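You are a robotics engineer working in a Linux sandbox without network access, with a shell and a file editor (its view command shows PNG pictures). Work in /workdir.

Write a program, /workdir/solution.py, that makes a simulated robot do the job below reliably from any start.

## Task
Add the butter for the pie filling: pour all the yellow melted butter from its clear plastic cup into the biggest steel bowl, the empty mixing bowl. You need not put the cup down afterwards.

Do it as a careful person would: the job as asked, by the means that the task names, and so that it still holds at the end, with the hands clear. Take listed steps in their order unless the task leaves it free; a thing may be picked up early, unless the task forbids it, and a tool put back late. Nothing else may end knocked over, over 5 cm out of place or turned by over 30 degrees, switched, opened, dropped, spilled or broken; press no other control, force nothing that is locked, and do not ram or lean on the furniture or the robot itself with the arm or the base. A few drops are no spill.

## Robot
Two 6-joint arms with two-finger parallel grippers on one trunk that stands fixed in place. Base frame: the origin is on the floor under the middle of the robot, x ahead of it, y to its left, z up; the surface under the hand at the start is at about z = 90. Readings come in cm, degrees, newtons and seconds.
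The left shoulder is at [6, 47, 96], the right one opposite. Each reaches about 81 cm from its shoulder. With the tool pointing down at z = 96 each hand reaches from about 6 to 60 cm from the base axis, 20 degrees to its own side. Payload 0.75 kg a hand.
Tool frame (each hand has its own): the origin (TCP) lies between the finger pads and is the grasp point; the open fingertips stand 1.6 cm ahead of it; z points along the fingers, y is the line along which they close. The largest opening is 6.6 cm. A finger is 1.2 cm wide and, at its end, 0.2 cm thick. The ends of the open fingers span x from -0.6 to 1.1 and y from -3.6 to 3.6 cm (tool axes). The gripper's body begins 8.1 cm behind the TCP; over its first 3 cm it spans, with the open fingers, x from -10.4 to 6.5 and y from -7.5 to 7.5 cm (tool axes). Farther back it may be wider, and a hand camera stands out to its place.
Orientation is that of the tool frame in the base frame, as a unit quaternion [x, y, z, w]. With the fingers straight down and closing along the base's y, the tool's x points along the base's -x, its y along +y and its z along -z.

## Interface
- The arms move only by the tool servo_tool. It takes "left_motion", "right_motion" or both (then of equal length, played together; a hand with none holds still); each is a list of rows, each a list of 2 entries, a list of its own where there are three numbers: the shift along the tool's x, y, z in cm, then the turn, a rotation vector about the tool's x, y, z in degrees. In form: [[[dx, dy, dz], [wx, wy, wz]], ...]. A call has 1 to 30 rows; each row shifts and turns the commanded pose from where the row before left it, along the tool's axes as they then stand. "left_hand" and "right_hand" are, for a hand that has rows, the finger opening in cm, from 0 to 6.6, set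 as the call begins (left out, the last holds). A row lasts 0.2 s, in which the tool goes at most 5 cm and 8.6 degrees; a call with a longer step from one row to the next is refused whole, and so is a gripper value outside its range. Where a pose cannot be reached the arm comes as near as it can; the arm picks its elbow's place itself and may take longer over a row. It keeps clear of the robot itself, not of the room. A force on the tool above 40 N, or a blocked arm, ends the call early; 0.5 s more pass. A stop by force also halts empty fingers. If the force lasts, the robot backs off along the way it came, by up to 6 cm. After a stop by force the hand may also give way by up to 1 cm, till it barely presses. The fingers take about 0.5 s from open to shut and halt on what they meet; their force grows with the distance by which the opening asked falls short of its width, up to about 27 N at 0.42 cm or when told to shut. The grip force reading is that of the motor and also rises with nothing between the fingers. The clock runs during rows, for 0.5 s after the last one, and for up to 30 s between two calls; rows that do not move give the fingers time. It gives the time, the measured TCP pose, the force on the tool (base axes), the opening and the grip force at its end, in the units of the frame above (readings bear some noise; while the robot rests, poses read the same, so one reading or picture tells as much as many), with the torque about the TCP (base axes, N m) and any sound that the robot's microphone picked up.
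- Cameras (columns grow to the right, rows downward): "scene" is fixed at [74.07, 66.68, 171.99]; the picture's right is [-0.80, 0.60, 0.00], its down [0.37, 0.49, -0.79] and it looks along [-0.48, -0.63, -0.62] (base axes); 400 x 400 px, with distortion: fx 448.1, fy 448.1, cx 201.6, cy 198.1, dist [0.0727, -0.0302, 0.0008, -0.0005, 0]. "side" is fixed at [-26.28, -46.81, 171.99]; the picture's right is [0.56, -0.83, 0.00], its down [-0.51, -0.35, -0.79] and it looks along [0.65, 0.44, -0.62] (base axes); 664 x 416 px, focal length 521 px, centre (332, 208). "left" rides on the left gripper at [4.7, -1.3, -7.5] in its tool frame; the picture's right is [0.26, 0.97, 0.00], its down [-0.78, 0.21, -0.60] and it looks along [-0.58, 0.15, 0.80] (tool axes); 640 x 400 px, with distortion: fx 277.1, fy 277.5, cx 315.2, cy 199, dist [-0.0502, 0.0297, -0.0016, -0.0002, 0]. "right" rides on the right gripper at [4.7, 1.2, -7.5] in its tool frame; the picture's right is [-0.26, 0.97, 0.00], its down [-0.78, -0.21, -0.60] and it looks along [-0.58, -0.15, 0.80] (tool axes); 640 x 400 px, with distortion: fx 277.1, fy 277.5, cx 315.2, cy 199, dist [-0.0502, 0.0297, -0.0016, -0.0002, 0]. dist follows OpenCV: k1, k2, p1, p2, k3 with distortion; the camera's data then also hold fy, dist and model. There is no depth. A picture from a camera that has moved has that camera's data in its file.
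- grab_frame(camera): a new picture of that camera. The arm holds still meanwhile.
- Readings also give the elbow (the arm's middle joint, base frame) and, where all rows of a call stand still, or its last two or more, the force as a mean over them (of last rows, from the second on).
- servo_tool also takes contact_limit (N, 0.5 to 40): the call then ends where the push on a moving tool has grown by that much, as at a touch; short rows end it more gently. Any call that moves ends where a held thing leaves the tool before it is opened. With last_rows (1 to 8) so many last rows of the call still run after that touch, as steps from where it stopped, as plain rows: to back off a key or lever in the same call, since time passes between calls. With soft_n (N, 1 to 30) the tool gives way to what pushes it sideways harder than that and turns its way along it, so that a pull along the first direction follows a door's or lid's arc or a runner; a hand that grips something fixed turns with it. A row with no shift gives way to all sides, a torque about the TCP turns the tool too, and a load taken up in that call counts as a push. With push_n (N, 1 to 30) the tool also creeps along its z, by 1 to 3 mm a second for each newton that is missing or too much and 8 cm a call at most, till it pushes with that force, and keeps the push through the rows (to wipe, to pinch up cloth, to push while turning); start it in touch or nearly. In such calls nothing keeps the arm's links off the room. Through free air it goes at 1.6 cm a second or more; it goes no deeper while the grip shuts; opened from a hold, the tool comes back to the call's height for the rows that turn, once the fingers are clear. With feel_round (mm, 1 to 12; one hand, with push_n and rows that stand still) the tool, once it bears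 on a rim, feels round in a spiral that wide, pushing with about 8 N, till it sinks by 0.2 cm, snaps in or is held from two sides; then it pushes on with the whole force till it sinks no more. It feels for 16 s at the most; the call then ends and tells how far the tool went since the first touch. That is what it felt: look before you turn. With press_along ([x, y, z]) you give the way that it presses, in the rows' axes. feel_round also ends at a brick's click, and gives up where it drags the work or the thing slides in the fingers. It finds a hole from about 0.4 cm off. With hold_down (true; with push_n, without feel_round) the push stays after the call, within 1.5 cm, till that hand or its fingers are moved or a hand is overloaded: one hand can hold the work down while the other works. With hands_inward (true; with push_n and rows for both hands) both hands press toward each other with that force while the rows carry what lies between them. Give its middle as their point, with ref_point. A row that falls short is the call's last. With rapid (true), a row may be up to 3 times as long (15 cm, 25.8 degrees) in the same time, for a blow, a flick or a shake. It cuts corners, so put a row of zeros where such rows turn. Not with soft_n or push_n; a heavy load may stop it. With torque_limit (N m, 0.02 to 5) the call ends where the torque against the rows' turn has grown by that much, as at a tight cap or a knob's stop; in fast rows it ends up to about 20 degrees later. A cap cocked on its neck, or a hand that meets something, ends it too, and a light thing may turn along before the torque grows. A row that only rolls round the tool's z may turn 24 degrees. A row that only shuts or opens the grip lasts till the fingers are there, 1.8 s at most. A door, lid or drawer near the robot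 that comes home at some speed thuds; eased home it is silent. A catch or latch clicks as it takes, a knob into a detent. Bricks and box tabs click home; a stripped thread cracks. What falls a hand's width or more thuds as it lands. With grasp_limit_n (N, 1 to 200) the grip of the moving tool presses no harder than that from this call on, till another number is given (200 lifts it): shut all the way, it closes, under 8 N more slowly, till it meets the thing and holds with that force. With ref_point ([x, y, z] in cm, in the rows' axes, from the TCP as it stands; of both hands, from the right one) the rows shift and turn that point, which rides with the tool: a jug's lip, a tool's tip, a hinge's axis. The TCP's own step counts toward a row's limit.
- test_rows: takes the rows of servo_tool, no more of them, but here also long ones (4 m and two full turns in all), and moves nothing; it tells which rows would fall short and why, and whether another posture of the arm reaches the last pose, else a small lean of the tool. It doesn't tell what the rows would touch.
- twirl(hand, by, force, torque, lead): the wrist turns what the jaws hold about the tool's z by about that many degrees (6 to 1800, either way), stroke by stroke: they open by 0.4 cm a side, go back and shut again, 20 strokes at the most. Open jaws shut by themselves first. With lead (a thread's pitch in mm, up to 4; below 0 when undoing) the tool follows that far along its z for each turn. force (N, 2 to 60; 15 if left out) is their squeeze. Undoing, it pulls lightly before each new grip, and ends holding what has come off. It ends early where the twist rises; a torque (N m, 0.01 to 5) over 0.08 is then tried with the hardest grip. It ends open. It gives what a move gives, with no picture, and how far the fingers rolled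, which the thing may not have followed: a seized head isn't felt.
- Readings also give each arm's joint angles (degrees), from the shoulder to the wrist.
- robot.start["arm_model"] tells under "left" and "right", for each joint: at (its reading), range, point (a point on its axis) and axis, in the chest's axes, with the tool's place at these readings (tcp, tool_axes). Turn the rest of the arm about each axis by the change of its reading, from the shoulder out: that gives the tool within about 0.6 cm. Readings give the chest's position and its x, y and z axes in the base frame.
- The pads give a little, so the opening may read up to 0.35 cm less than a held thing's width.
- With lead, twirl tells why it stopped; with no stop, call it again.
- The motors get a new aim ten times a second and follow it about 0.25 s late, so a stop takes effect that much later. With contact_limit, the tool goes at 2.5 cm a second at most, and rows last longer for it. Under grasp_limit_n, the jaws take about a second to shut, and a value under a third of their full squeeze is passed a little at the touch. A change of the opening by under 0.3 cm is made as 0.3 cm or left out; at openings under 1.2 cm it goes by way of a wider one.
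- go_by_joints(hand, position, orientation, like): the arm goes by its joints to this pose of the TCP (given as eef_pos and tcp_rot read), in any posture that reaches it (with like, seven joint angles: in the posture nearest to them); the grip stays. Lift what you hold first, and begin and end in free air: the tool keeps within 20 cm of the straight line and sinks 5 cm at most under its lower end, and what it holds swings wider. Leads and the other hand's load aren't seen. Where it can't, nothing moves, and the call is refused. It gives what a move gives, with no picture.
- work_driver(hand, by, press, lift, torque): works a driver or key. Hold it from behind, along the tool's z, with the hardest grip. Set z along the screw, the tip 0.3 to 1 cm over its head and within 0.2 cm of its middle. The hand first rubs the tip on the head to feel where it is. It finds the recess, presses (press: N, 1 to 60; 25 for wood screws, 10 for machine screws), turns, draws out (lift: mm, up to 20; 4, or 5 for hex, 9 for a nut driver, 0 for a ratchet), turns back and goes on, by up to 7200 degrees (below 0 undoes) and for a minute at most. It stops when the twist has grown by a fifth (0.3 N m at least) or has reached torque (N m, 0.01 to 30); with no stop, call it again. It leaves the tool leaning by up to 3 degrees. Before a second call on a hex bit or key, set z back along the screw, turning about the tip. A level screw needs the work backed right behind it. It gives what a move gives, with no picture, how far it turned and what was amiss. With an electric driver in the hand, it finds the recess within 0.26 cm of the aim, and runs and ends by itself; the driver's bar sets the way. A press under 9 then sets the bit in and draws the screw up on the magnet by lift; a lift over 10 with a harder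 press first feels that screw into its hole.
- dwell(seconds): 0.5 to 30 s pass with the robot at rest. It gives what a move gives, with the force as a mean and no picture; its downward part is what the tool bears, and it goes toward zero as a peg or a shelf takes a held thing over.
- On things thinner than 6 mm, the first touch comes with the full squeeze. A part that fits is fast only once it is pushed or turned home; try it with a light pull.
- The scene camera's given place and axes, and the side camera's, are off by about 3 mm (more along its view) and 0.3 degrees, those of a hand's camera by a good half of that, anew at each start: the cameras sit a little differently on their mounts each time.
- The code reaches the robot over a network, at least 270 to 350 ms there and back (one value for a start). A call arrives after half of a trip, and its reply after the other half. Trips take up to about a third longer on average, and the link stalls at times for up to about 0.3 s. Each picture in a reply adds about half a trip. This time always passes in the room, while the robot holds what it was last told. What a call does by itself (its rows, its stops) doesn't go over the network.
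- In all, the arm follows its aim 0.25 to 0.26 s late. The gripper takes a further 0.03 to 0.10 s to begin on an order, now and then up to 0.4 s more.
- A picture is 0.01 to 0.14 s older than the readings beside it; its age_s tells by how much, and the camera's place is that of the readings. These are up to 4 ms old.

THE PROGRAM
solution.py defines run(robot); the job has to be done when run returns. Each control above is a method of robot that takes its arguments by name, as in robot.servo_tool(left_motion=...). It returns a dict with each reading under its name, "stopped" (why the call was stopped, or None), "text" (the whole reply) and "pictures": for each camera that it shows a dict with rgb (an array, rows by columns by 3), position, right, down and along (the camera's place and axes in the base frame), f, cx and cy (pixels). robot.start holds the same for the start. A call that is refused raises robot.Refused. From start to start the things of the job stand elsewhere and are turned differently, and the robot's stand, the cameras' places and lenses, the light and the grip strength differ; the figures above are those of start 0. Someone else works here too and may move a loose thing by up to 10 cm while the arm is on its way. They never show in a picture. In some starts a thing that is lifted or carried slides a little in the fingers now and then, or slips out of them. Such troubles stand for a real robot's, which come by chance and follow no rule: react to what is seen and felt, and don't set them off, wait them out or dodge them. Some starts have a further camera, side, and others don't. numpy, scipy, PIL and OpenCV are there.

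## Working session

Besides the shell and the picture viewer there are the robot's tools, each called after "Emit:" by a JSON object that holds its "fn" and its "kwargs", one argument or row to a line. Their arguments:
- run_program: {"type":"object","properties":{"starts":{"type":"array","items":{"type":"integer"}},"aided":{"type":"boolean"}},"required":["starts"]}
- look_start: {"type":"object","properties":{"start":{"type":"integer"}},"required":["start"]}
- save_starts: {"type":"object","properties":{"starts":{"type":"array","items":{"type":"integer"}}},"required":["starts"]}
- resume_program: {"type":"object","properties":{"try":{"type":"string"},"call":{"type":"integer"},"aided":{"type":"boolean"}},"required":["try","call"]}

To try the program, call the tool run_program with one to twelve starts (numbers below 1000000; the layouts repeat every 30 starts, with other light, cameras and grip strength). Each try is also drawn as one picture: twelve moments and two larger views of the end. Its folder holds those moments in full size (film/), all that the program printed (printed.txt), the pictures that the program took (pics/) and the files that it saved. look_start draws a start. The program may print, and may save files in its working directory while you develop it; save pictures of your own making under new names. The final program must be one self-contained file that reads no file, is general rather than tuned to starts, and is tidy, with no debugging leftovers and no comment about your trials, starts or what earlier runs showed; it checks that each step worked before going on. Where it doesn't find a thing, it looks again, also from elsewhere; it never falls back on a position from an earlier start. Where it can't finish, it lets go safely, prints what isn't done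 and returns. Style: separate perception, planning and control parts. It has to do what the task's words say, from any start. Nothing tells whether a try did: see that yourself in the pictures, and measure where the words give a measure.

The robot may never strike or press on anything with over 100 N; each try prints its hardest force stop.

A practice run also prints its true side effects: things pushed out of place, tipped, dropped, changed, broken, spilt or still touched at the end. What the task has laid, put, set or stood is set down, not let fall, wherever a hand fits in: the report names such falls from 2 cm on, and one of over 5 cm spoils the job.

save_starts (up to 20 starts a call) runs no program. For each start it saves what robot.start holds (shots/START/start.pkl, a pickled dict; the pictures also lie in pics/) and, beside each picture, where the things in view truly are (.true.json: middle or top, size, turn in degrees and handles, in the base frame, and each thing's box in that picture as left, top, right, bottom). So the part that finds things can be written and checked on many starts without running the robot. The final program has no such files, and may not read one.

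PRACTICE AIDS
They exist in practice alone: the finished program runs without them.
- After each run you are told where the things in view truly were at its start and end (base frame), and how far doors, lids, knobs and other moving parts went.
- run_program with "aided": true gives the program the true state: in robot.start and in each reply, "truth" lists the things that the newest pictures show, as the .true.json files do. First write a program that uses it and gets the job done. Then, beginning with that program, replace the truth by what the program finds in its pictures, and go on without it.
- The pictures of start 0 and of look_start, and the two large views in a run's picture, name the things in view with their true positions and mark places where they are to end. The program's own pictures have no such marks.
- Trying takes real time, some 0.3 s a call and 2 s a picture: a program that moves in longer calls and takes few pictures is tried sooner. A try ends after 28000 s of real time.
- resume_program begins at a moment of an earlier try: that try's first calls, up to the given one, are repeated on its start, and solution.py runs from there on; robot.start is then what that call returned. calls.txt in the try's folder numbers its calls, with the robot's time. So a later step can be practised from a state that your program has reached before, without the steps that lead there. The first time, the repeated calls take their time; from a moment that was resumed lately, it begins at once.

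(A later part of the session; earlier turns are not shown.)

```bash
cd /workdir && cat dev/p3_control.py; cat dev/build.sh; ls dev runs
```

```text
# --------------------------------------------------------------------------- control

MAX_ROWS = 30
WIDE_OPEN = 6.6
ASTRIDE = 4.0       # an opening that leaves room on both sides of the wall
GRIP_LIMIT = 40.0   # with a limit the jaws shut slowly, which keeps the butter from splashing
ATTEMPTS = 7


class Setback(Exception):
    """A step did not work out; the job can be begun again."""


class Halted(Setback):
    """The arm was stopped in the middle of a move."""


class Unfinished(Exception):
    """The job cannot be carried on."""


class Arm:
    """The right arm. Its joints are soft, so the pose it is told and the pose it reads differ."""

    def __init__(self, robot):
        self.robot = robot
        self.shut = False
        self._read(robot.start)
        self.told = self.pose

    def _read(self, reply):
        self.pose = Pose(Rotation.from_quat(reply["right_tcp_rot"]).as_matrix(),
                         np.array(reply["right_eef_pos"], float))
        self.opening = float(reply["right_grip_width"])

    @property
    def holding(self):
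        return self.shut and self.opening > 0.08

    def follow(self, poses, **options):
        """Tell the tool through these poses, one for each row."""
        for first in range(0, len(poses), MAX_ROWS):
            rows, last, held = [], self.told, self.holding
            for pose in poses[first:first + MAX_ROWS]:
                rows.append([(last.R.T @ (pose.p - last.p)).tolist(),
                             (last.R.T @ spin_between(last.R, pose.R)).tolist()])
                last = pose
            try:
                reply = self.robot.servo_tool(right_motion=rows, **options)
            except self.robot.Refused as refusal:
                raise Setback(f"a move was refused: {refusal}") from None
            self._read(reply)
            self.told = self.pose if reply["stopped"] else last
            if held and not self.holding:
                raise Setback("the cup slipped out of the fingers")
            if reply["stopped"]:
                raise Halted(reply["stopped"])

    def move(self, goal, speed=12.0, **options):
        self.follow(line(self.told, goal, speed, 24.0), **options)

    def arrive(self, goal, speed=4.0, **options):
        """Move so that the tool reads the goal, allowing for how it now trails what it is told."""
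        self.move(Pose(goal.R @ self.pose.R.T @ self.told.R, goal.p + self.told.p - self.pose.p), speed, **options)

    def shift(self, by, speed):
        self.move(Pose(self.told.R, self.told.p + by), speed)

    def wait(self, seconds, **options):
        self.follow([self.told] * round(seconds / ROW_TIME), **options)

    def open(self, opening):
        self.shut = False
        self.wait(0.8, right_hand=opening)

    def pinch(self):
        self.open(2.0)
        self.wait(1.6, right_hand=0.0, grasp_limit_n=GRIP_LIMIT)
        self.shut = True


class Cameras:
    def __init__(self, robot):
        self.robot = robot
        self.fixed_names = [name for name in ("scene", "side") if name in robot.start["pictures"]]

    def _view(self, name):
        return View(self.robot.grab_frame(camera=name)["pictures"][name])

    def hand(self):
        return self._view("right")

    def fixed(self):
        return [self._view(name) for name in self.fixed_names]


class Job:
    def __init__(self, robot):
        self.arm, self.cameras, self.reach = Arm(robot), Cameras(robot), Reach(robot.start)
        self.area = self.reach.area()
        self.cup = self.bowl = None     # the middles of their rims, as they stand on the table
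        self.pinched_at = None          # the tool's pose where it took the cup
        self.hold = None                # the held cup's rim in the tool frame
        self.pour = None                # the plan, for as long as the hand is at the bowl
        self.emptied = False
        self.regrasps = 0

    def do(self):
        for _ in range(ATTEMPTS):
            try:
                self.find_things()
                self.straddle_wall()
                self.pick_up()
                self.pour_out()
            except Setback as setback:
                print(f"Beginning again: {setback}.")
            finally:
                self.let_go()
            if self.emptied and self.is_done():
                return
        raise Unfinished(f"the butter is not all in the bowl after {ATTEMPTS} attempts")

    def find_things(self):
        """Find the cup and the bowl with the fixed cameras, and else with the hand's from several places."""
        self.cup = self.bowl = None
        views, vantages = self.cameras.fixed(), vantage_poses(self.reach)
        while True:
            if self.cup is None:
                self.cup = locate(spot_cup, views, self.area)
            if self.bowl is None:
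                self.bowl = locate(spot_bowl, views, self.area)
            if self.cup is not None and self.bowl is not None:
                return
            if not vantages:
                raise Unfinished("the mixing bowl was not found" if self.bowl is None
                                 else "no upright cup of butter was found")
            self.arm.move(vantages.pop(0), right_hand=WIDE_OPEN)
            views = self.cameras.fixed() + [self.cameras.hand()]

    def track_bowl(self):
        """Look whether the bowl has been moved."""
        near = self.area[np.linalg.norm(self.area - self.bowl[:2], axis=1) < 15]
        bowl = locate(spot_bowl, self.cameras.fixed(), near)
        if bowl is not None and np.linalg.norm(bowl - self.bowl) > 1.5:
            self.bowl = bowl

    def look_into_cup(self):
        """From just above the cup: its rim as the hand camera sees it, and whether it has butter in it."""
        self.arm.move(look_pose(self.reach, self.cup), right_hand=WIDE_OPEN)
        view = self.cameras.hand()
        rim = fit_standing_cup(view, Rim(self.cup, UP, 0.0), 3.0, 7.0)
        note("look", rim, butter_in_cup(view, rim.centre[None])[0])
        return rim, butter_in_cup(view, rim.centre[None])[0] > 0.15

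    def approach(self, rim, back, speed, **options):
        """Toward the pinch on a rim as seen. The rim is truly level, so its lean is the hand's own error."""
        level = turn_onto(rim.axis, UP)
        centre = self.arm.pose.p + level @ (rim.centre - self.arm.pose.p)
        for distance in back:
            goal = pinch_pose(self.reach, centre, distance)
            self.arm.arrive(Pose(level.T @ goal.R, goal.p), speed, **options)
        self.cup = np.r_[centre[:2], self.cup[2]]
        return Rim(self.arm.pose.p + level.T @ (centre - self.arm.pose.p), rim.axis, 0.0)

    def straddle_wall(self):
        rim, has_butter = self.look_into_cup()
        if rim.score < 0.42 or not has_butter:
            raise Setback("the cup is no longer where it was seen")
        expected = self.approach(rim, [5.5], 6.0)
        rim = fit_standing_cup(self.cameras.hand(), expected, 1.5, 2.5)
        note("near", rim, rim.centre - expected.centre)
        if rim.score < 0.3:
            raise Setback("the cup is no longer in front of the fingers")
        self.approach(rim, [1.2, 0.0], 4.0, right_hand=ASTRIDE)

    def see_hold(self):
        pose = self.arm.pose
        rim = fit_pinched_cup(self.cameras.hand(), in_base(pose, planned_hold()), pose.R[:, 1])
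        note("hold", in_tool(pose, rim), "depth", float(in_tool(pose, rim).centre @ in_tool(pose, rim).axis), "swing", angle_between(in_tool(pose, rim).axis, planned_hold().axis), "tilt", angle_between(rim.axis, UP))
        if rim.score > 0.17:
            self.hold = in_tool(pose, rim)

    def check_hold(self):
        """A cup that has slid far in the fingers is worth setting down and taking afresh."""
        self.see_hold()
        if not is_firm(self.hold) and self.regrasps < 2:
            self.regrasps += 1
            raise Setback("the cup has slid in the fingers")

    def pick_up(self):
        self.track_bowl()
        self.arm.pinch()
        self.pinched_at, self.hold = self.arm.pose, planned_hold()
        if not self.arm.holding:
            raise Setback("the fingers missed the cup's wall")
        self.arm.shift(4.5 * UP + clear_of_bowl(self.cup, self.bowl), 3.0)
        self.check_hold()

    def plan_pour(self):
        self.track_bowl()
        pour = Pour(self.reach, self.hold, self.bowl)
        note("plan", pour.stretch, pour.miss(pour.pose(FLOW_TILT)))
        if pour.miss(pour.pose(FLOW_TILT)) > BOWL_RINGS[0].radius - 4.0:
            raise Setback("the bowl is too far away to pour into")
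        return pour

    def tilt_to(self, tilt, rate):
        """Follow the pour to a tilt. After a stop, go on with the arm less stretched."""
        for _ in range(4):
            try:
                self.arm.follow(self.pour.path(self.arm.told, tilt, rate))
                note("tilt", self.pour.tilt_at(self.arm.pose), "miss", self.pour.miss(self.arm.pose), "gap", self.pour.gap(self.arm.pose))
                return
            except Halted:
                self.pour.stretch -= 0.015
        raise Setback("the arm keeps being stopped at the bowl")

    def pour_out(self):
        pour = self.plan_pour()
        self.arm.shift((pour.pose(0).p[2] + 0.5 - self.arm.told.p[2]) * UP, 6.0)
        self.pour = pour
        for tilt in (0.0, BRIM_TILT):
            self.tilt_to(tilt, 12.0)
            self.check_hold()
            self.pour = self.plan_pour()
        self.tilt_to(BRIM_TILT + 8, 8.0)
        if self.pour.miss(self.arm.pose) > BOWL_RINGS[0].radius - 2.5:
            raise Setback("the cup's lip is not over the bowl")
        self.tilt_to(85.0, 8.5)
        self.tilt_to(EMPTY_TILT, 14.0)
        self.arm.wait(5.0)
        self.emptied = True

    def cup_is_down(self):
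        return self.pour is None and self.arm.pose.p[2] < standing_pose(self.pinched_at, self.hold).p[2] + 0.6

    def stand_cup_back(self):
        """Right the cup, carry it to where it stood, and lower it onto the table."""
        arm, rise = self.arm, 0.0
        if self.pour is not None:
            self.tilt_to(0.0, 24.0)
            self.pour, rise = None, 1.0
        self.track_bowl()
        aside = clear_of_bowl(self.cup, self.bowl)
        self.cup, self.pinched_at = self.cup + aside, Pose(self.pinched_at.R, self.pinched_at.p + aside)
        place = standing_pose(self.pinched_at, self.hold)
        arm.move(Pose(place.R, np.r_[place.p[:2], arm.told.p[2] + rise]), 10.0)
        self.see_hold()
        place = standing_pose(self.pinched_at, self.hold)
        for height, speed in ((2.5, 6.0), (-0.7, 3.0)):
            arm.arrive(Pose(place.R, place.p + height * UP), speed)
        note("down", arm.pose.p - place.p)

    def let_go(self):
        """End with empty, open fingers above the table, and never open them on a cup in the air."""
        for _ in range(3):
            if self.arm.holding and not self.cup_is_down():
                with suppress(Setback):
                    self.stand_cup_back()
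        if self.arm.holding and not self.cup_is_down():
            raise Unfinished("the cup could not be set down and stays in the hand")
        with suppress(Setback):
            self.arm.open(ASTRIDE)
            self.arm.shift(8.0 * UP, 6.0)
            if self.pour is not None:
                self.arm.move(Pose(self.pour.upright, self.arm.told.p))
        self.pour = None

    def is_done(self):
        """Whether the cup is seen empty and the butter is seen in the bowl."""
        self.emptied = False
        rim, has_butter = self.look_into_cup()
        if has_butter:
            print("Some butter is still in the cup.")
            return False
        self.track_bowl()
        seen = [butter_in_bowl(view, self.bowl) for view in self.cameras.fixed()]
        note("bowl", seen)
        if max(seen) < 0.15:
            raise Unfinished("the cup is empty, but no butter is seen in the bowl")
        if rim.score < 0.42:
            raise Unfinished("butter is in the bowl, but the cup is not standing in its place")
        return True


def run(robot):
    try:
        Job(robot).do()
        print("Done: the butter is in the mixing bowl, and the empty cup is back on the table.")
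    except (Setback, Unfinished) as trouble:
        print(f"Not done: {trouble}.")
cd /workdir
if [ "$1" = final ]; then cat dev/p1_perception.py dev/p2_planning.py dev/p3_control.py | grep -v '^\s*note(' > solution.py
else cat dev/p1_perception.py dev/p2_planning.py dev/p3_control.py dev/p4_log.py > solution.py; fi
python -m py_compile solution.py && echo built
dev:
brief.sh
build.sh
exp2.py
exp3.py
exp4.py
fitdims.py
fithand.py
kin.py
level.py
level2.py
old
ovl.py
p1_perception.py
p2_planning.py
p3_control.py
p4_log.py
per.py
resid.py
sheet.py
show.sh
slides.py
test_fixed.py
test_hand.py
test_hold.py
test_plan.py
test_plan2.py

runs:
002_start0
003_start1
004_start2
004_start3
004_start4
004_start5
004_start6
004_start7
005_start4
005_start6
005_start7
006_start10
006_start11
006_start12
006_start7
006_start8
006_start9
007_start13
007_start14
007_start15
007_start16
007_start17
007_start18
007_start19
007_start30
007_start31
007_start32
007_start33
007_start34
008_start13
008_start14
008_start16
008_start17
008_start18
008_start19
008_start30
008_start34
```

```bash
cd /workdir && for f in dev/p4_log.py dev/show.sh dev/brief.sh dev/slides.py dev/test_plan2.py dev/resid.py dev/sheet.py; do echo "=== $f"; cat $f; done
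```

```text
=== dev/p4_log.py


# ---- development logger
import pickle as _pickle
np.set_printoptions(precision=2, suppress=True, linewidth=220)
_LOG = []
_out = open("trace.txt", "w")
def _pr(*a): print(*a, file=_out, flush=True)
def note(*a):
    _pr("     ", *[str(x).replace("array", "").replace("np.float64", "") if not isinstance(x, float) else round(x, 2) for x in a])
class _Proxy:
    def __init__(s, r):
        s._r = r; s.start = r.start; s.Refused = r.Refused; s.last = r.start; s.n = 0; s.seen = None
    def __getattr__(s, name):
        def call(**kw):
            o = getattr(s._r, name)(**kw); s.n += 1
            if name == "grab_frame":
                _LOG.append((str(s.n), kw["camera"], o, s.last))
                T = {t["name"]: t for t in o.get("truth", [])}
                txt = " ".join(f"{n[:4]} {T[n]['centre']} y{T[n]['yaw']} t{T[n]['tilt']}" for n in ("butter cup", "mixing bowl") if n in T)
                _pr(s.n, kw["camera"], txt if txt != s.seen else ""); s.seen = txt; s.T = T
            elif "right_eef_pos" in o:
                s.last = o
                T = {t["name"]: t for t in o.get("truth", [])}
                if "butter cup" in T:
                    R = Rotation.from_quat(o["right_tcp_rot"]).as_matrix(); t = T["butter cup"]
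                    s.mid = R.T @ (np.array(t["centre"]) - o["right_eef_pos"]); s.tilt = t["tilt"]
                    o["text"] += f"\nmid {s.mid.round(1)} t{t['tilt']}"
                _pr(s.n, name[:5], len(kw.get("right_motion", [])), "t", o["t"], o["right_eef_pos"], "w", o["right_grip_width"], o["right_gripper_force"], "F", o["right_contact_force"], o["stopped"] or "",
                      [l for l in o["text"].split("\n") if not l.startswith(("left", "right", "chest", "t:"))] or "")
            return o
        return call
_run = run
def run(robot):
    try:
        _run(_Proxy(robot))
    finally:
        _pickle.dump(_LOG, open("log.pkl", "wb"))
=== dev/show.sh
grep -vE "spot|^[0-9]+ (scene|side) $" /workdir/runs/$1/trace.txt | sed -E 's/Rim\(centre=//; s/score=(0\.[0-9]{2})[0-9]*/s\1/; s/ mixi .*//; s/^ +/   /' | cut -c1-190
=== dev/brief.sh
for r in "$@"; do echo == $r; grep -E "hold|look|near|plan|tilt|down|stopped|bowl \[" /workdir/runs/$r/trace.txt | grep -v spot | sed -E 's/Rim\(centre=//; s/score=(0\.[0-9]{2})[0-9]*/s\1/; s/hold \(.*\]\), s/hold s/; s/(look|near) \(.*\]\), s/\1 s/; s/^ +//' | cut -c1-150 | tr '\n' '|' | fold -w 230; echo; done
=== dev/slides.py
import sys,re,glob,pickle; sys.path.insert(0,'dev')
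from ovl import *
for run in sys.argv[1:]:
    out=[]
    L={int(t):(o,last) for t,c,o,last in pickle.load(open(f'runs/{run}/log.pkl','rb'))}
    f=glob.glob(f'runs/{run}/trace.txt') or glob.glob(f'runs/{run}/printed.txt')
    for l in open(f[0]):
        m=re.match(r'(\d+) servo (\d+) t ([\d.]+) \[(.*?)\] w ([\d.]+) ([\d.]+)',l)
        if m:
            w=float(m[5]); z=float(m[4].split(',')[2])
            if w<1.5: out.append(f'{w:.2f}@{z:.0f}')
            elif out and out[-1]!='||': out.append('||')
        m=re.match(r'(\d+) right',l)
        if m and int(m[1]) in L:
            o,last=L[int(m[1])]; T={t['name']:t for t in o.get('truth',[])}
            if last['right_grip_width']<1.5 and 'butter cup' in T:
                P=pose(last); tm=P.R.T@(np.array(T['butter cup']['centre'])-P.p)
                out.append(f'({tm[0]:.1f},{tm[2]:.1f})')
    print(run[4:].replace('start',''),' '.join(out))
=== dev/test_plan2.py
import sys,pickle,itertools; sys.path.insert(0,'dev')
exec(open('dev/p1_perception.py').read()+open('dev/p2_planning.py').read())
from kin import Kin
np.set_printoptions(precision=1,suppress=True,linewidth=250)
st=pickle.load(open('shots/0/start.pkl','rb')); k=Kin(st,'right'); reach=Reach(st)
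for D in (48,57,62,68,72,78):
    bowl=np.r_[reach.shoulder[:2]+D*np.array([np.cos(1.),np.sin(1.)]),100.7]
    q=np.array([50,20,60,0,50,0.]); Q=[];M=[];Z=[];es=0;G=[];PP=[]
    P=Pour(reach,planned_hold(),bowl); P.stretch=min(P.stretch,.95)
    for th in range(0,131,5):
        c=P.pose(th+.01); q,e=k.ik(c.R,c.p,q); Q.append(q); M.append(P.miss(c)); r=in_base(c,P.hold); Z.append(r.centre[2]-5.62*np.sin(np.radians(th))); es=max(es,e); G.append(P.gap(c)); PP.append(c.p)
    Q=np.array(Q); print(D,round(P.stretch,2),'miss30,40,50,55,60,75',np.array(M)[[6,8,10,11,12,15]],'z50,60,75,90,120',np.array(Z)[[10,12,15,18,24]],'min|j6|',abs(Q[:,4]).min().round(),'end',Q[-1].round(),'maxstep',abs(np.diff(Q,axis=0)).max().round(),'err',round(es,1),'gap',min(G).__round__(1),max(G).__round__(1))
    print('    step',np.linalg.norm(np.diff(PP,axis=0),axis=1))
    for a,b,rate in((128,0,24),(128,0,20),(85,128,14),(42,85,8.5)):
        ps=[P.pose(a)]+P.path(P.pose(a),b,rate); print('    rows',len(ps)-1,max(np.linalg.norm(x.p-y.p) for x,y in zip(ps,ps[1:])).round(1),max(np.linalg.norm(spin_between(x.R,y.R)) for x,y in zip(ps,ps[1:])).round(1),end='')
    print()
=== dev/resid.py
import sys,pickle,numpy as np,cv2
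ims=[]
for run in sys.argv[1:]:
    L=[x for x in pickle.load(open(f'runs/{run}/log.pkl','rb')) if x[1]=='right']
    for x in (L[0],L[-1]):
        im=x[2]['pictures']['right']['rgb'][0:190,220:420,::-1]
        im=cv2.resize(im,None,fx=1.6,fy=1.6,interpolation=cv2.INTER_CUBIC); cv2.putText(im,run[4:],(5,295),0,.6,(0,0,255),2); ims.append(im)
n=4
while len(ims)%n: ims.append(ims[0]*0)
cv2.imwrite('pics/sheet.png',np.vstack([np.hstack(ims[i:i+n]) for i in range(0,len(ims),n)]))
=== dev/sheet.py
import pickle,sys,numpy as np,cv2
run,cam=sys.argv[1:3]; tags=sys.argv[3].split(',') if len(sys.argv)>3 else None
L=pickle.load(open(f'{run}/log.pkl','rb')); ims=[]
for tag,c,o,last in L:
    if c!=cam or (tags and tag not in tags): continue
    im=o['pictures'][c]['rgb'][:,:,::-1].copy(); cv2.putText(im,tag,(5,20),0,0.7,(0,0,255),2); ims.append(im)
n=2 if cam!='scene' else 3
while len(ims)%n: ims.append(ims[0]*0)
cv2.imwrite('pics/sheet.png',np.vstack([np.hstack(ims[i:i+n]) for i in range(0,len(ims),n)]))
```

```bash
cd /workdir && sh dev/show.sh 007_start18 | head -120; cat runs/007_start18/printed.txt | tail -20
```

```text
1 scene butt [46.9, -27.6, 93.8] y161.0 t0
3 servo 9 t 4.1 [41.07, -31.1, 107.95] w 6.61 0.2 F [2.2, -0.8, 7.7]  
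4 right 
   look ([ 46.99, -27.53,  97.12]), axis=([ 0.03, -0.01,  1.  ]), s0.69) 0.5555556
5 servo 9 t 7.6 [46.65, -33.43, 99.45] w 6.61 0.1 F [-2.2, -0.3, 1.9]  
6 right 
   near ([ 47.15, -27.69,  97.27]), axis=([ 0.  , -0.02,  1.  ]), s0.48) [-0.08 -0.05 -0.04]
7 servo 6 t 10.5 [48.66, -32.83, 95.58] w 3.99 0.0 F [-9.9, -3.1, 0.9]  
8 servo 3 t 11.9 [49.51, -32.2, 94.92] w 3.99 0.1 F [-11.0, -3.4, 1.8]  
11 servo 4 t 14.8 [49.56, -32.12, 94.98] w 2.01 0.1 F [-6.5, -2.1, 0.2]  
12 servo 8 t 17.4 [49.58, -32.09, 94.99] w 0.8 32.8 F [-6.8, -2.9, 0.5]  
13 servo 8 t 19.9 [49.62, -32.07, 98.07] w 0.27 32.9 F [-0.6, -0.8, -10.0]  
14 right butt [48.4, -26.6, 94.1] y149.0 t2
   hold ([-1.74,  5.12, -1.4 ]), axis=([-0.6 ,  0.21, -0.77]), s0.21) depth 3.18 swing 4.72 tilt 5.02
   plan 0.91 0.0
17 servo 10 t 24.6 [49.93, -31.95, 109.69] w 0.27 32.6 F [-0.4, 0.0, -11.5]  
18 servo 15 t 28.4 [46.88, -5.26, 110.28] w 0.27 33.1 F [-14.0, -18.0, -12.4]  
   tilt -0.13 miss 5.24 gap 5.18
19 right butt [45.5, 0.4, 106.8] y153.0 t6
   hold ([-1.02,  5.15, -1.35]), axis=([-0.55,  0.11, -0.83]), s0.19) depth 2.23 swing 2.32 tilt 5.73
20 scene butt [45.5, 0.5, 106.8] y153.0 t6
   plan 0.91 0.0
22 servo 15 t 34.1 [49.81, -3.64, 113.48] w 0.27 32.4 F [2.3, 2.6, 5.2]  
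   tilt 30.1 miss 2.85 gap 4.48
23 right butt [50.0, 1.0, 108.6] y159.0 t31
   hold ([1.02, 5.2 , 0.62]), axis=([-0.73,  0.09, -0.68]), s0.19) depth -0.68 swing 12.49 tilt 21.16
24 servo 7 t 37.2 [45.78, -7.13, 109.6] w 0.27 33.3 F [7.3, 7.7, -1.1]  
   tilt -0.72 miss 8.04 gap 3.42
25 scene butt [43.7, -2.3, 105.4] y159.0 t2
27 servo 13 t 41.6 [49.56, -32.42, 111.94] w 0.27 32.5 F [13.9, 4.3, 5.4]  
28 right butt [49.2, -26.9, 107.8] y149.0 t13
   hold ([-0.4 ,  5.1 ,  0.76]), axis=([-0.69,  0.16, -0.71]), s0.22) depth 0.57 swing 9.08 tilt 4.2
29 servo 11 t 45.5 [47.64, -32.79, 100.41] w 0.27 33.3 F [1.5, -0.2, 5.8]  
30 servo 8 t 48.0 [48.77, -32.87, 97.9] w 0.3 32.6 F [1.3, -4.2, 18.1]  
   down [ 0.68 -0.14  1.29]
31 scene butt [48.0, -26.8, 94.6] y149.0 t12
32 side butt [48.0, -26.9, 94.6] y149.0 t12
33 servo 3 t 50.4 [48.78, -32.97, 97.83] w 0.3 32.9 F [3.5, -5.2, 15.0]  
34 right butt [48.0, -26.9, 94.6] y148.0 t12
   hold ([ 0.05,  5.19, -0.02]), axis=([-0.74,  0.18, -0.65]), s0.23) depth 0.9 swing 13.58 tilt 1.57
35 servo 3 t 52.6 [48.74, -32.48, 98.02] w 0.3 32.3 F [1.7, -1.8, 12.7]  
36 servo 5 t 54.5 [49.46, -32.47, 97.72] w 0.34 32.8 F [-3.1, -7.7, 22.3]  
   down [ 0.46 -0.01  1.44]
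37 scene butt [48.0, -26.6, 94.5] y154.0 t10
38 side butt [48.0, -26.6, 94.5] y153.0 t10
39 servo 3 t 56.9 [49.72, -32.5, 97.63] w 0.38 33.2 F [-4.0, -5.5, 19.4]  
40 right butt [48.1, -26.6, 94.5] y155.0 t11
   hold ([-0.5 ,  5.21, -0.36]), axis=([-0.9 ,  0.08, -0.44]), s0.20) depth 1.03 swing 29.03 tilt 12.31
41 servo 3 t 59.3 [49.27, -32.46, 97.86] w 0.46 33.4 F [0.5, -1.1, 25.7]  
42 servo 5 t 61.1 [49.3, -32.35, 97.96] w 0.46 33.1 F [-1.9, -1.1, -2.7] stopped in row 5 (right hand): the force on the tool passed its limit at 40 N (the readings are from after the stop);
Beginning again: the cup has slid in the fingers.
Not done: the cup could not be set down and stays in the hand.
```

```bash
cd /workdir && cat dev/exp4.py; python dev/slides.py 008_start13 008_start14 008_start16 008_start17 008_start18 008_start19 008_start30 008_start34; python dev/slides.py $(ls runs | grep -E "^00[67]")
```

```text
def run(robot):
    global SLANT, PINCH, LIP_ANGLE
    job=Job(robot); arm=job.arm
    k=int(abs(robot.start["pictures"]["scene"]["position"][0])*100)%len(VARIANTS)
    for name,SLANT,depth,ahead in VARIANTS[k:]+VARIANTS[:k]:
        PINCH=np.array([ahead,-5.25+.14*depth,-depth]); LIP_ANGLE=140
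        out=f'{name} {SLANT} {depth}:'; first=[]
        def rec():
            job.cameras.hand() if arm.holding and FRESH else None
            t=robot.T.get('butter cup')
            if not t or not arm.holding: return f" | w{arm.opening:.2f}"
            m=arm.pose.R.T@(np.array(t['centre'])-arm.pose.p); first.append(m); d=m-first[0]
            return f" | w{arm.opening:.2f} {d[0]:+.1f},{d[2]:+.1f} t{t['tilt']}"
        try:
            job.find_things(); job.straddle_wall(); job.regrasps=2
            arm.pinch(); job.pinched_at,job.hold=arm.pose,planned_hold(); out+=rec()
            arm.shift(4.5*UP+clear_of_bowl(job.cup,job.bowl),3.); out+=rec()
            pour=Pour(job.reach,job.hold,job.bowl)
            arm.shift((pour.pose(0).p[2]+.5-arm.told.p[2])*UP,6.); job.pour=pour; out+=rec()
            job.tilt_to(0,12); out+=rec()
            job.tilt_to(30,12); job.tilt_to(0,12); out+=rec()
            job.pour=None
            arm.move(Pose(job.pinched_at.R,np.r_[job.pinched_at.p[:2],arm.told.p[2]+1]),10); out+=rec()
            for h in (2.5,0): arm.arrive(Pose(job.pinched_at.R,job.pinched_at.p+h*UP),4)
        except Setback as e:
            out+=' '+str(e)[:40]
        except Unfinished as e:
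            print(out,e); return
        job.pour=None
        print(out)
        with suppress(Setback):
            arm.open(4.); arm.shift(9*UP,6)
FRESH=True
VARIANTS=[('A',0,2.8,0.),('B',0,1.8,0.),('C',15,1.8,.2),('D',24,1.6,.4),('E',35,1.5,.5),('F',15,2.8,.5)]
13 0.24@94 (0.6,0.8) 0.24@96 (0.5,0.9) 0.24@111 (0.2,0.8) 0.24@111 (0.1,0.8) 0.24@113 0.24@109 (0.1,0.8) 0.24@112 (0.2,0.9) 0.24@97 0.24@94 || 0.31@94 (0.2,1.6) 0.31@97 (0.2,1.6) 0.31@111 (-0.0,1.6) 0.31@111 (-0.2,1.5) 0.31@112 0.31@111 (-0.2,1.5) 0.31@112 (-0.1,1.6) 0.31@96 0.31@94 || 0.36@96 (0.5,2.8) 0.36@99 (0.4,2.8) 0.36@113 (0.2,2.7) 0.36@112 (0.0,2.7) 0.36@114 0.36@111 (0.1,2.6) 0.36@113 (0.2,2.8) 0.36@97 0.36@96 || 0.34@96 (0.7,2.7) 0.34@98 (0.6,2.8) 0.34@112 (0.3,2.5) 0.34@112 (0.3,2.6) 0.34@114 0.34@111 (0.3,2.6) 0.34@112 (0.4,2.7) 0.34@99 0.34@97 || 0.24@96 (1.7,2.5) 0.24@98 (1.6,2.6) 0.24@112 (1.4,2.6) 0.24@112 (1.2,2.5) 0.24@114 0.24@110 (1.2,2.5) 0.24@112 (1.4,2.7) 0.24@99 0.24@97 || 0.43@96 (2.3,2.0) 0.43@98 (2.3,2.0) 0.43@111 (2.1,2.1) 0.43@112 (1.7,1.9) 0.43@114 0.43@110 (1.7,1.9) 0.43@112 (2.1,2.1) 0.43@100 0.43@96 ||
14 0.26@96 (1.2,2.2) 0.26@99 (1.2,2.2) 0.24@113 (1.1,2.5) 0.22@112 (1.0,2.7) 0.22@114 0.22@111 (1.0,2.6) 0.22@113 (1.3,3.4) 0.20@99 0.22@97 || 0.52@96 (1.9,1.7) 0.52@99 (1.9,1.6) 0.52@112 (1.9,1.6) 0.36@112 (1.3,2.3) 0.36@114 0.36@110 (1.4,2.2) 0.28@113 (1.3,2.3) 0.26@99 0.30@96 || 0.36@95 (0.5,1.4) 0.36@98 (0.6,1.4) 0.36@111 (0.6,1.5) 0.36@111 (0.4,1.6) 0.36@113 0.36@109 (0.5,1.6) 0.32@112 (0.7,1.6) 0.22@98 0.22@95 || 0.22@94 (0.3,1.1) 0.20@97 (0.4,1.4) 0.20@111 (0.3,1.5) 0.20@111 (0.2,1.5) 0.20@113 0.20@111 (0.2,1.5) 0.20@112 (0.3,1.5) 0.20@98 0.22@95 || 0.20@95 (0.1,2.4) 0.20@99 (0.1,2.3) 0.20@112 (-0.0,2.7) 0.20@112 (-0.1,2.8) 0.20@114 0.22@112 (0.2,4.1) 0.20@113 (0.2,3.9) 0.20@99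 0.22@97 || 0.20@95 (1.0,2.2) 0.20@98 (1.0,2.4) 0.20@112 (1.0,2.4) 0.20@112 (0.8,2.5) 0.20@114 0.20@111 (1.0,3.0) 0.20@113 (1.1,2.9) 0.20@99 0.22@96 ||
16 0.23@94 (0.1,0.7) 0.23@96 (0.1,0.6) 0.23@112 (0.2,0.6) 0.23@111 (0.3,0.4) 0.23@113 0.23@111 (0.3,0.4) 0.20@112 (0.2,0.8) 0.20@97 0.20@94 || 0.23@95 (0.2,1.4) 0.23@97 (0.2,1.4) 0.23@113 (0.3,1.5) 0.23@112 (0.4,1.2) 0.23@114 0.23@112 (0.5,1.3) 0.23@113 (0.4,1.4) 0.23@97 0.23@96 || 0.33@95 (0.5,1.9) 0.33@98 (0.6,1.9) 0.33@112 (0.6,1.9) 0.33@112 (0.7,1.7) 0.33@114 0.25@111 (0.7,1.7) 0.25@112 (0.7,1.9) 0.25@99 0.25@96 || 0.38@96 (0.4,2.4) 0.38@98 (1.0,3.5) 0.38@112 (1.1,3.4) 0.38@112 (1.2,3.8) 0.38@114 0.38@111 (1.2,3.8) 0.38@112 (1.3,4.0) 0.38@100 0.38@97 || 0.35@96 (1.3,2.0) 0.35@99 (1.3,2.1) 0.30@112 (1.3,2.0) 0.28@112 (1.1,1.9) 0.28@112 0.28@111 (1.2,1.9) 0.25@113 (1.1,2.4) 0.20@100 0.23@97 || 0.38@94 (-0.2,0.6) 0.38@96 (-0.2,0.5) 0.38@111 (0.0,0.6) 0.33@111 (-0.1,0.6) 0.33@113 0.30@110 (-0.2,0.6) 0.25@112 (-0.3,0.9) 0.20@97 0.23@95 ||
17 0.30@94 (0.9,0.9) 0.30@97 (0.7,0.9) 0.29@111 (0.8,1.1) 0.21@111 (0.9,1.7) 0.21@113 0.21@110 (1.0,1.7) 0.21@111 (0.9,1.7) 0.21@98 0.21@95 || 0.21@94 (0.2,0.8) 0.21@97 (0.2,0.8) 0.21@111 (0.1,0.8) 0.21@111 (0.3,1.9) 0.21@113 0.21@111 (0.3,1.9) 0.21@111 (0.1,2.0) 0.21@97 0.21@95 || 0.21@95 (0.3,1.9) 0.21@98 (0.2,2.0) 0.21@112 (0.2,2.0) 0.21@112 (0.4,2.2) 0.21@114 0.21@112 (0.5,2.7) 0.21@112 (0.3,2.7) 0.21@98 0.21@96 || 0.30@95 (1.1,2.1) 0.30@98 (1.0,2.1) 0.30@112 (0.9,2.1) 0.27@112 (1.1,2.1) 0.27@114 0.27@110 (1.2,2.1) 0.27@112 (1.0,2.2) 0.27@99 0.27@96 || 0.42@96 (1.4,2.0) 0.42@98 (1.4,2.0) 0.42@112 (1.3,2.1) 0.42@112 (1.5,2.0) 0.42@114 0.40@110 (1.3,2.1) 0.36@112 (1.2,2.3) 0.36@100 0.36@96 || 0.44@96 (1.8,1.8) 0.27@99 (1.8,2.8) 0.25@112 (1.8,3.0) 0.21@112 (1.9,3.6) 0.21@112 0.21@110 (1.8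,3.6) 0.21@113 (2.5,4.9) 0.21@100 0.23@99 ||
18 0.34@94 (0.5,1.3) 0.30@97 (0.5,1.3) 0.30@112 (0.4,1.4) 0.30@111 (0.3,1.2) 0.27@113 0.27@111 (0.4,1.3) 0.27@112 (0.5,1.4) 0.27@96 0.27@95 || 0.23@95 (0.3,2.0) 0.23@98 (0.2,2.0) 0.23@113 (0.1,2.0) 0.23@112 (0.0,2.0) 0.23@114 0.23@112 (0.2,2.6) 0.23@113 (0.3,2.6) 0.23@97 0.23@96 || 0.34@96 (0.9,2.7) 0.34@98 (0.9,2.8) 0.34@112 (0.8,2.7) 0.34@112 (0.7,2.8) 0.34@114 0.34@111 (0.8,2.7) 0.34@113 (0.8,2.8) 0.34@99 0.34@96 || 0.38@96 (0.8,2.4) 0.38@98 (0.8,2.5) 0.38@112 (0.8,2.6) 0.38@112 (0.6,2.6) 0.38@114 0.34@111 (0.5,2.8) 0.27@112 (0.1,3.0) 0.23@100 0.27@97 || 0.57@96 (1.6,1.6) 0.27@99 (2.7,4.1) 0.23@112 (2.6,4.2) 0.23@112 (2.6,4.1) 0.23@114 0.19@110 (2.9,4.7) 0.19@112 (3.0,4.8) 0.19@100 0.23@98 || 0.34@95 (0.7,1.3) 0.34@97 (0.6,1.3) 0.34@112 (0.5,1.3) 0.30@111 (0.5,1.3) 0.30@113 0.23@110 (0.6,1.6) 0.23@112 (0.6,1.5) 0.23@97 0.23@95 ||
19 0.29@95 (0.2,1.2) 0.29@98 (0.3,1.1) 0.26@112 (0.4,1.1) 0.26@112 (0.5,1.1) 0.26@114 0.26@110 (0.6,1.0) 0.26@113 (0.5,1.2) 0.26@99 0.26@96 || 0.35@94 (-0.2,0.8) 0.35@97 (-0.2,0.9) 0.35@111 (0.0,0.8) 0.32@111 (0.4,0.8) 0.26@113 0.26@110 (0.5,0.9) 0.26@111 (0.3,0.9) 0.26@98 0.26@95 || 0.32@94 (-0.5,0.8) 0.32@97 (-0.4,0.9) 0.26@112 (-0.4,0.9) 0.20@111 (-0.2,1.2) 0.20@113 0.20@111 (-0.1,1.8) 0.20@111 (-0.3,1.9) 0.20@97 0.20@95 || 0.26@95 (-0.7,2.0) 0.26@98 (-0.6,2.0) 0.26@113 (-0.4,2.1) 0.20@112 (-0.1,2.2) 0.20@113 0.20@112 (0.1,3.5) 0.20@112 (-0.1,3.5) 0.20@98 0.20@97 || 0.20@95 (0.1,1.6) 0.20@98 (0.1,1.5) 0.20@112 (0.3,1.9) 0.20@112 (0.6,1.7) 0.20@114 0.20@110 (0.7,2.2) 0.20@112 (0.5,2.3) 0.20@98 0.20@96 || 0.38@95 (0.7,1.7) 0.38@98 (0.7,1.6) 0.38@112 (0.8,1.6) 0.35@112 (1.0,1.4) 0.35@114 0.35@110 (1.0,1.3) 0.26@112 (0.7,1.8) 0.26@99 0.23@96 ||
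30 0.45@96 (2.1,2.7) 0.45@99 (2.0,2.8) 0.38@112 (1.1,3.7) 0.33@112 (0.9,4.0) 0.31@114 0.33@110 (1.0,4.0) 0.25@113 (1.5,3.7) 0.25@99 0.27@97 || 0.62@96 (2.9,2.1) 0.62@99 (2.7,2.2) 0.00@107 || 0.26@95 (1.4,1.7) 0.26@98 (1.3,1.7) 0.23@111 (1.0,2.1) 0.23@111 (0.5,2.4) 0.23@113 0.23@109 (0.7,3.0) 0.23@112 (1.4,3.9) 0.23@98 0.25@97 || 0.33@95 (0.4,1.8) 0.29@98 (0.2,1.9) 0.23@111 (0.1,2.6) 0.23@111 (-0.4,3.3) 0.23@112 0.23@110 (-0.3,3.1) 0.23@112 (0.1,3.0) 0.23@98 0.23@96 || 0.31@96 (0.3,2.7) 0.31@99 (0.2,2.8) 0.23@112 (0.0,3.3) 0.23@112 (-0.5,3.5) 0.23@113 0.23@111 (-0.2,4.4) 0.23@112 (0.3,4.2) 0.23@99 0.25@97 || 0.23@96 (1.3,2.6) 0.23@99 (1.1,2.6) 0.23@112 (0.9,2.7) 0.23@112 (0.3,2.9) 0.23@114 0.23@110 (0.4,2.9) 0.23@113 (0.8,2.9) 0.23@99 0.23@96 ||
34 0.46@96 (1.0,1.7) 0.45@99 (1.0,1.7) 0.45@112 (1.0,1.6) 0.38@112 (0.9,1.9) 0.38@114 0.38@110 (0.9,1.9) 0.38@113 (0.9,1.8) 0.38@99 0.38@96 || 0.33@94 (0.0,1.3) 0.32@97 (-0.1,1.2) 0.32@111 (-0.0,1.2) 0.32@111 (0.1,1.3) 0.32@113 0.32@110 (0.2,1.3) 0.32@111 (0.1,1.3) 0.32@98 0.32@95 || 0.21@95 (-0.5,1.6) 0.21@97 (-0.5,1.7) 0.20@111 (-0.5,2.1) 0.20@111 (-0.5,2.5) 0.20@112 0.20@111 (-0.4,3.1) 0.20@111 (-0.4,3.1) 0.20@98 0.20@96 || 0.21@96 (-0.9,2.7) 0.20@99 (-0.9,2.9) 0.20@113 (-0.8,3.0) 0.20@112 (-0.7,3.0) 0.20@113 0.20@112 (-0.6,3.5) 0.20@112 (-0.7,3.9) 0.20@99 0.21@97 || 0.20@96 (0.2,2.4) 0.20@98 (0.3,2.2) 0.20@112 (0.4,2.7) 0.20@112 (0.3,2.8) 0.20@114 0.20@111 (0.4,2.8) 0.20@112 (0.5,2.7) 0.20@99 0.21@97 || 0.33@96 (0.8,2.8) 0.32@99 (0.8,2.8) 0.26@112 (0.8,2.8) 0.26@112 (0.8,2.9) 0.26@114 0.26@110 (0.8,3.0) 0.26@112 (0.8,2.9) 0.26@100 0.26@96 ||
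10 0.32@95 0.32@98 (0.7,1.3) 0.32@111 0.32@111 (1.1,1.0) 0.30@114 (1.4,1.6) 0.30@115 0.28@118 0.28@125 0.28@124 0.28@110 0.28@112 0.28@100 0.28@96 ||
11 0.78@96 0.78@98 (2.0,0.8) 0.44@111 0.41@111 (1.0,1.9) 0.41@114 (1.2,2.3) 0.41@115 0.37@117 0.37@124 0.37@124 0.34@110 0.34@112 0.34@100 0.37@96 ||
12 0.29@95 0.29@98 (0.7,1.2) 0.29@111 0.29@111 (1.1,0.9) 0.29@114 (1.6,1.8) 0.29@115 0.25@118 0.25@124 0.25@124 0.22@109 0.22@112 0.22@99 0.22@96 ||
7 0.84@95 0.82@98 (1.9,0.5) 0.82@111 0.82@110 (2.0,0.5) 0.82@114 (2.5,1.0) 0.82@115 0.79@119 0.79@125 0.79@124 0.34@109 0.23@112 0.23@99 0.26@96 ||
8 0.30@95 0.29@98 (0.8,1.1) 0.26@111 0.26@111 (1.3,1.1) 0.26@113 (1.4,1.5) 0.26@114 0.24@117 0.24@124 0.24@124 0.24@109 0.24@112 0.24@99 0.24@95 ||
9 0.58@95 0.54@98 (1.4,1.3) 0.54@112 0.54@111 (1.4,1.5) 0.54@114 (1.2,1.2) 0.54@115 0.51@118 0.51@125 0.51@125 0.51@110 0.51@113 0.51@98 0.51@95 ||
13 0.82@95 0.82@97 (2.3,0.7) 0.82@109 0.82@110 (2.0,0.5) 0.82@114 (1.5,0.2) 0.82@114 0.77@116 0.77@123 0.77@123 0.77@109 0.74@112 (2.1,0.7) 0.74@99 0.74@96 0.74@96 (2.2,0.6) 0.34@96 0.31@96 ||
14 0.56@95 0.44@98 (1.4,1.2) 0.44@111 0.36@111 (1.1,1.4) 0.28@113 (0.8,1.4) 0.26@114 0.24@116 0.20@123 0.20@123 0.18@110 0.18@113 (1.1,2.9) 0.18@100 0.18@96 ||
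15 0.70@95 0.70@98 (1.7,1.2) 0.70@110 0.57@111 (1.2,1.4) 0.49@112 (0.8,1.6) 0.49@113 0.42@116 0.39@123 0.39@123 0.31@110 0.31@111 (0.2,1.7) 0.29@99 0.31@95 ||
16 0.70@95 0.70@98 (1.2,0.4) 0.70@112 0.20@112 (0.1,1.1) 0.20@112 0.20@112 (0.3,1.3) 0.20@98 0.23@95 || 0.40@95 0.38@98 (0.8,1.3) 0.38@111 0.38@112 (0.8,1.1) 0.38@111 (0.8,1.4) 0.35@112 0.33@117 0.33@123 0.33@123 0.25@110 0.25@112 (0.7,1.5) 0.25@100 0.25@95 ||
17 0.84@95 0.82@98 (2.0,0.9) 0.30@111 0.30@111 (0.3,2.1) 0.29@113 (0.3,2.3) 0.29@113 0.27@113 0.25@122 0.25@122 0.21@110 0.19@112 (0.2,2.0) 0.19@99 0.19@95 ||
18 0.80@95 0.27@98 (2.3,4.2) 0.27@110 0.27@110 (2.1,4.1) 0.27@113 (1.9,3.9) 0.27@110 0.27@112 (2.3,4.3) 0.27@100 0.30@98 0.30@98 (2.4,3.7) 0.30@98 0.34@98 0.38@98 (3.2,2.9) 0.46@98 0.46@98
19 0.84@95 0.84@98 (1.3,0.2) 0.84@110 0.26@110 (0.3,1.4) 0.26@110 0.20@110 (0.5,2.0) 0.20@99 0.20@96 || 0.70@95 0.35@98 (1.4,3.2) || 0.70@95 0.70@98 (0.9,0.4) 0.00@111 || 0.67@95 0.67@98 (1.0,0.9) 0.67@111 0.67@112 (1.2,0.8) 0.67@114 (1.6,1.1) 0.67@114 0.41@117 0.41@123 0.41@123 0.41@110 0.38@112 (0.2,1.4) 0.38@100 0.38@96 ||
30 0.68@96 0.31@99 (1.7,2.0) 0.31@112 0.25@112 (0.8,2.7) 0.25@114 (0.6,2.2) 0.25@114 0.23@115 0.23@123 0.23@123 0.21@111 0.20@113 (1.2,2.7) 0.20@99 0.21@96 ||
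31 0.67@95 0.67@98 (1.5,0.6) 0.67@111 0.67@111 (1.4,0.7) 0.63@114 (1.2,0.4) 0.63@113 0.59@116 0.59@123 0.59@123 0.59@110 0.59@112 (1.4,0.8) 0.59@98 0.59@95 ||
32 0.72@95 0.53@98 (1.5,1.6) 0.53@111 0.53@112 (1.3,1.6) 0.53@113 (1.2,1.5) 0.53@113 0.48@116 0.48@123 0.48@123 0.48@110 0.48@112 (1.3,1.6) 0.48@100 0.48@95 ||
33 0.70@95 0.70@98 (1.7,0.6) 0.70@111 0.68@111 (1.6,0.6) 0.68@114 (1.5,0.5) 0.68@111 0.65@116 0.65@123 0.65@123 0.65@110 0.65@112 (1.6,0.7) 0.65@99 0.65@95 ||
34 0.58@95 0.34@98 (-0.0,2.0) 0.34@99 (-0.0,2.0) 0.34@98 0.38@95 || 0.70@95 0.61@98 (1.0,0.7) 0.26@111 0.26@111 (0.2,1.3) 0.26@113 (0.1,1.1) 0.26@113 0.20@116 0.20@123 0.20@123 0.20@110 0.20@112 (0.2,1.5) 0.18@98 0.20@95 0.20@95 (0.3,1.8) 0.20@95 0.23@95 ||
```

```bash
cd /workdir && python dev/test_plan2.py
```

```text
48 0.91 miss30,40,50,55,60,75 [0.5 0.4 0.2 0.2 0.1 0. ] z50,60,75,90,120 [105.5 104.3 102.7 103.3 108.8] min|j6| 22.0 end [  80.   15.  104. -129.  101.   49.] maxstep 19.0 err 0.0 gap 4.0 6.0
    step [1.5 1.6 0.4 0.2 0.2 0.2 0.1 0.2 0.2 0.3 0.7 0.7 0.7 0.8 0.8 1.1 1.2 1.3 1.2 1.3 1.6 1.6 1.6 1.5 1.4 1.3]
    rows 27 1.8 9.8    rows 33 1.5 8.0    rows 16 1.3 6.3    rows 26 0.5 3.3
57 0.91 miss30,40,50,55,60,75 [0.7 0.4 0.2 0.2 0.1 0. ] z50,60,75,90,120 [105.5 104.3 102.7 103.3 108.8] min|j6| 26.0 end [  76.   30.   81. -132.   92.   44.] maxstep 18.0 err 0.0 gap 4.0 6.0
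    step [4.1 1.9 1.7 1.7 1.8 1.7 1.  0.2 0.2 0.3 0.7 0.7 0.7 0.8 0.8 1.1 1.2 1.3 1.2 1.3 1.6 1.6 1.6 1.5 1.4 1.3]
    rows 27 2.1 9.8    rows 33 1.8 8.0    rows 16 1.3 6.3    rows 26 0.5 3.3
62 0.91 miss30,40,50,55,60,75 [5.7 2.2 0.2 0.2 0.1 0. ] z50,60,75,90,120 [105.5 104.3 102.7 103.3 108.8] min|j6| 29.0 end [  74.   40.   64. -132.   86.   40.] maxstep 16.0 err 0.0 gap 4.0 6.0
    step [1.6 1.7 2.6 3.6 1.8 1.7 1.7 1.6 1.6 0.5 0.7 0.7 0.7 0.8 0.8 1.1 1.2 1.3 1.2 1.3 1.6 1.6 1.6 1.5 1.4 1.3]
    rows 27 3.7 9.8    rows 33 3.8 8.0    rows 16 1.3 6.3    rows 26 0.5 3.3
68 0.91 miss30,40,50,55,60,75 [12.7  8.2  4.8  3.6  2.6  0.6] z50,60,75,90,120 [105.5 104.3 102.5 104.2 108.8] min|j6| 32.0 end [  73.   41.   60. -132.   83.   40.] maxstep 12.0 err 0.0 gap 4.0 6.0
    step [1.6 1.7 1.8 1.8 1.8 2.8 3.3 1.6 1.6 1.5 0.7 0.5 0.3 0.4 0.6 1.2 1.5 2.  2.2 2.3 1.4 1.3 1.  1.3 1.4 1.4]
    rows 27 4.2 9.8    rows 33 3.8 8.0    rows 16 1.7 6.3    rows 26 0.5 3.3
72 0.95 miss30,40,50,55,60,75 [14.5  9.5  6.2  5.   4.   2.3] z50,60,75,90,120 [105.5 104.3 103.4 105.9 108.8] min|j6| 35.0 end [  72.   48.   48. -132.   79.   36.] maxstep 11.0 err 0.0 gap 4.0 6.0
    step [1.6 1.7 1.7 1.8 1.8 1.9 3.5 2.2 1.5 1.4 0.7 0.5 0.3 0.3 1.2 1.6 1.8 2.  1.7 1.4 1.4 1.3 1.  1.3 1.4 1.4]
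    rows 27 4.2 9.8    rows 33 3.9 8.0    rows 16 1.1 6.3    rows 26 0.6 3.3
78 0.95 miss30,40,50,55,60,75 [20.6 17.  12.8 11.4 10.4  9. ] z50,60,75,90,120 [106.9 105.3 105.5 106.3 108.8] min|j6| 36.0 end [  70.   48.   48. -132.   78.   37.] maxstep 11.0 err 0.0 gap 4.0 6.0
    step [1.6 1.7 1.7 1.8 1.8 1.8 1.7 1.7 1.8 2.6 0.8 0.5 0.5 1.1 1.1 1.1 1.2 1.3 1.3 1.3 1.3 1.3 1.  1.3 1.4 1.4]
    rows 27 2.9 9.8    rows 33 2.7 8.0    rows 16 1.1 6.3    rows 26 1.1 3.3
```

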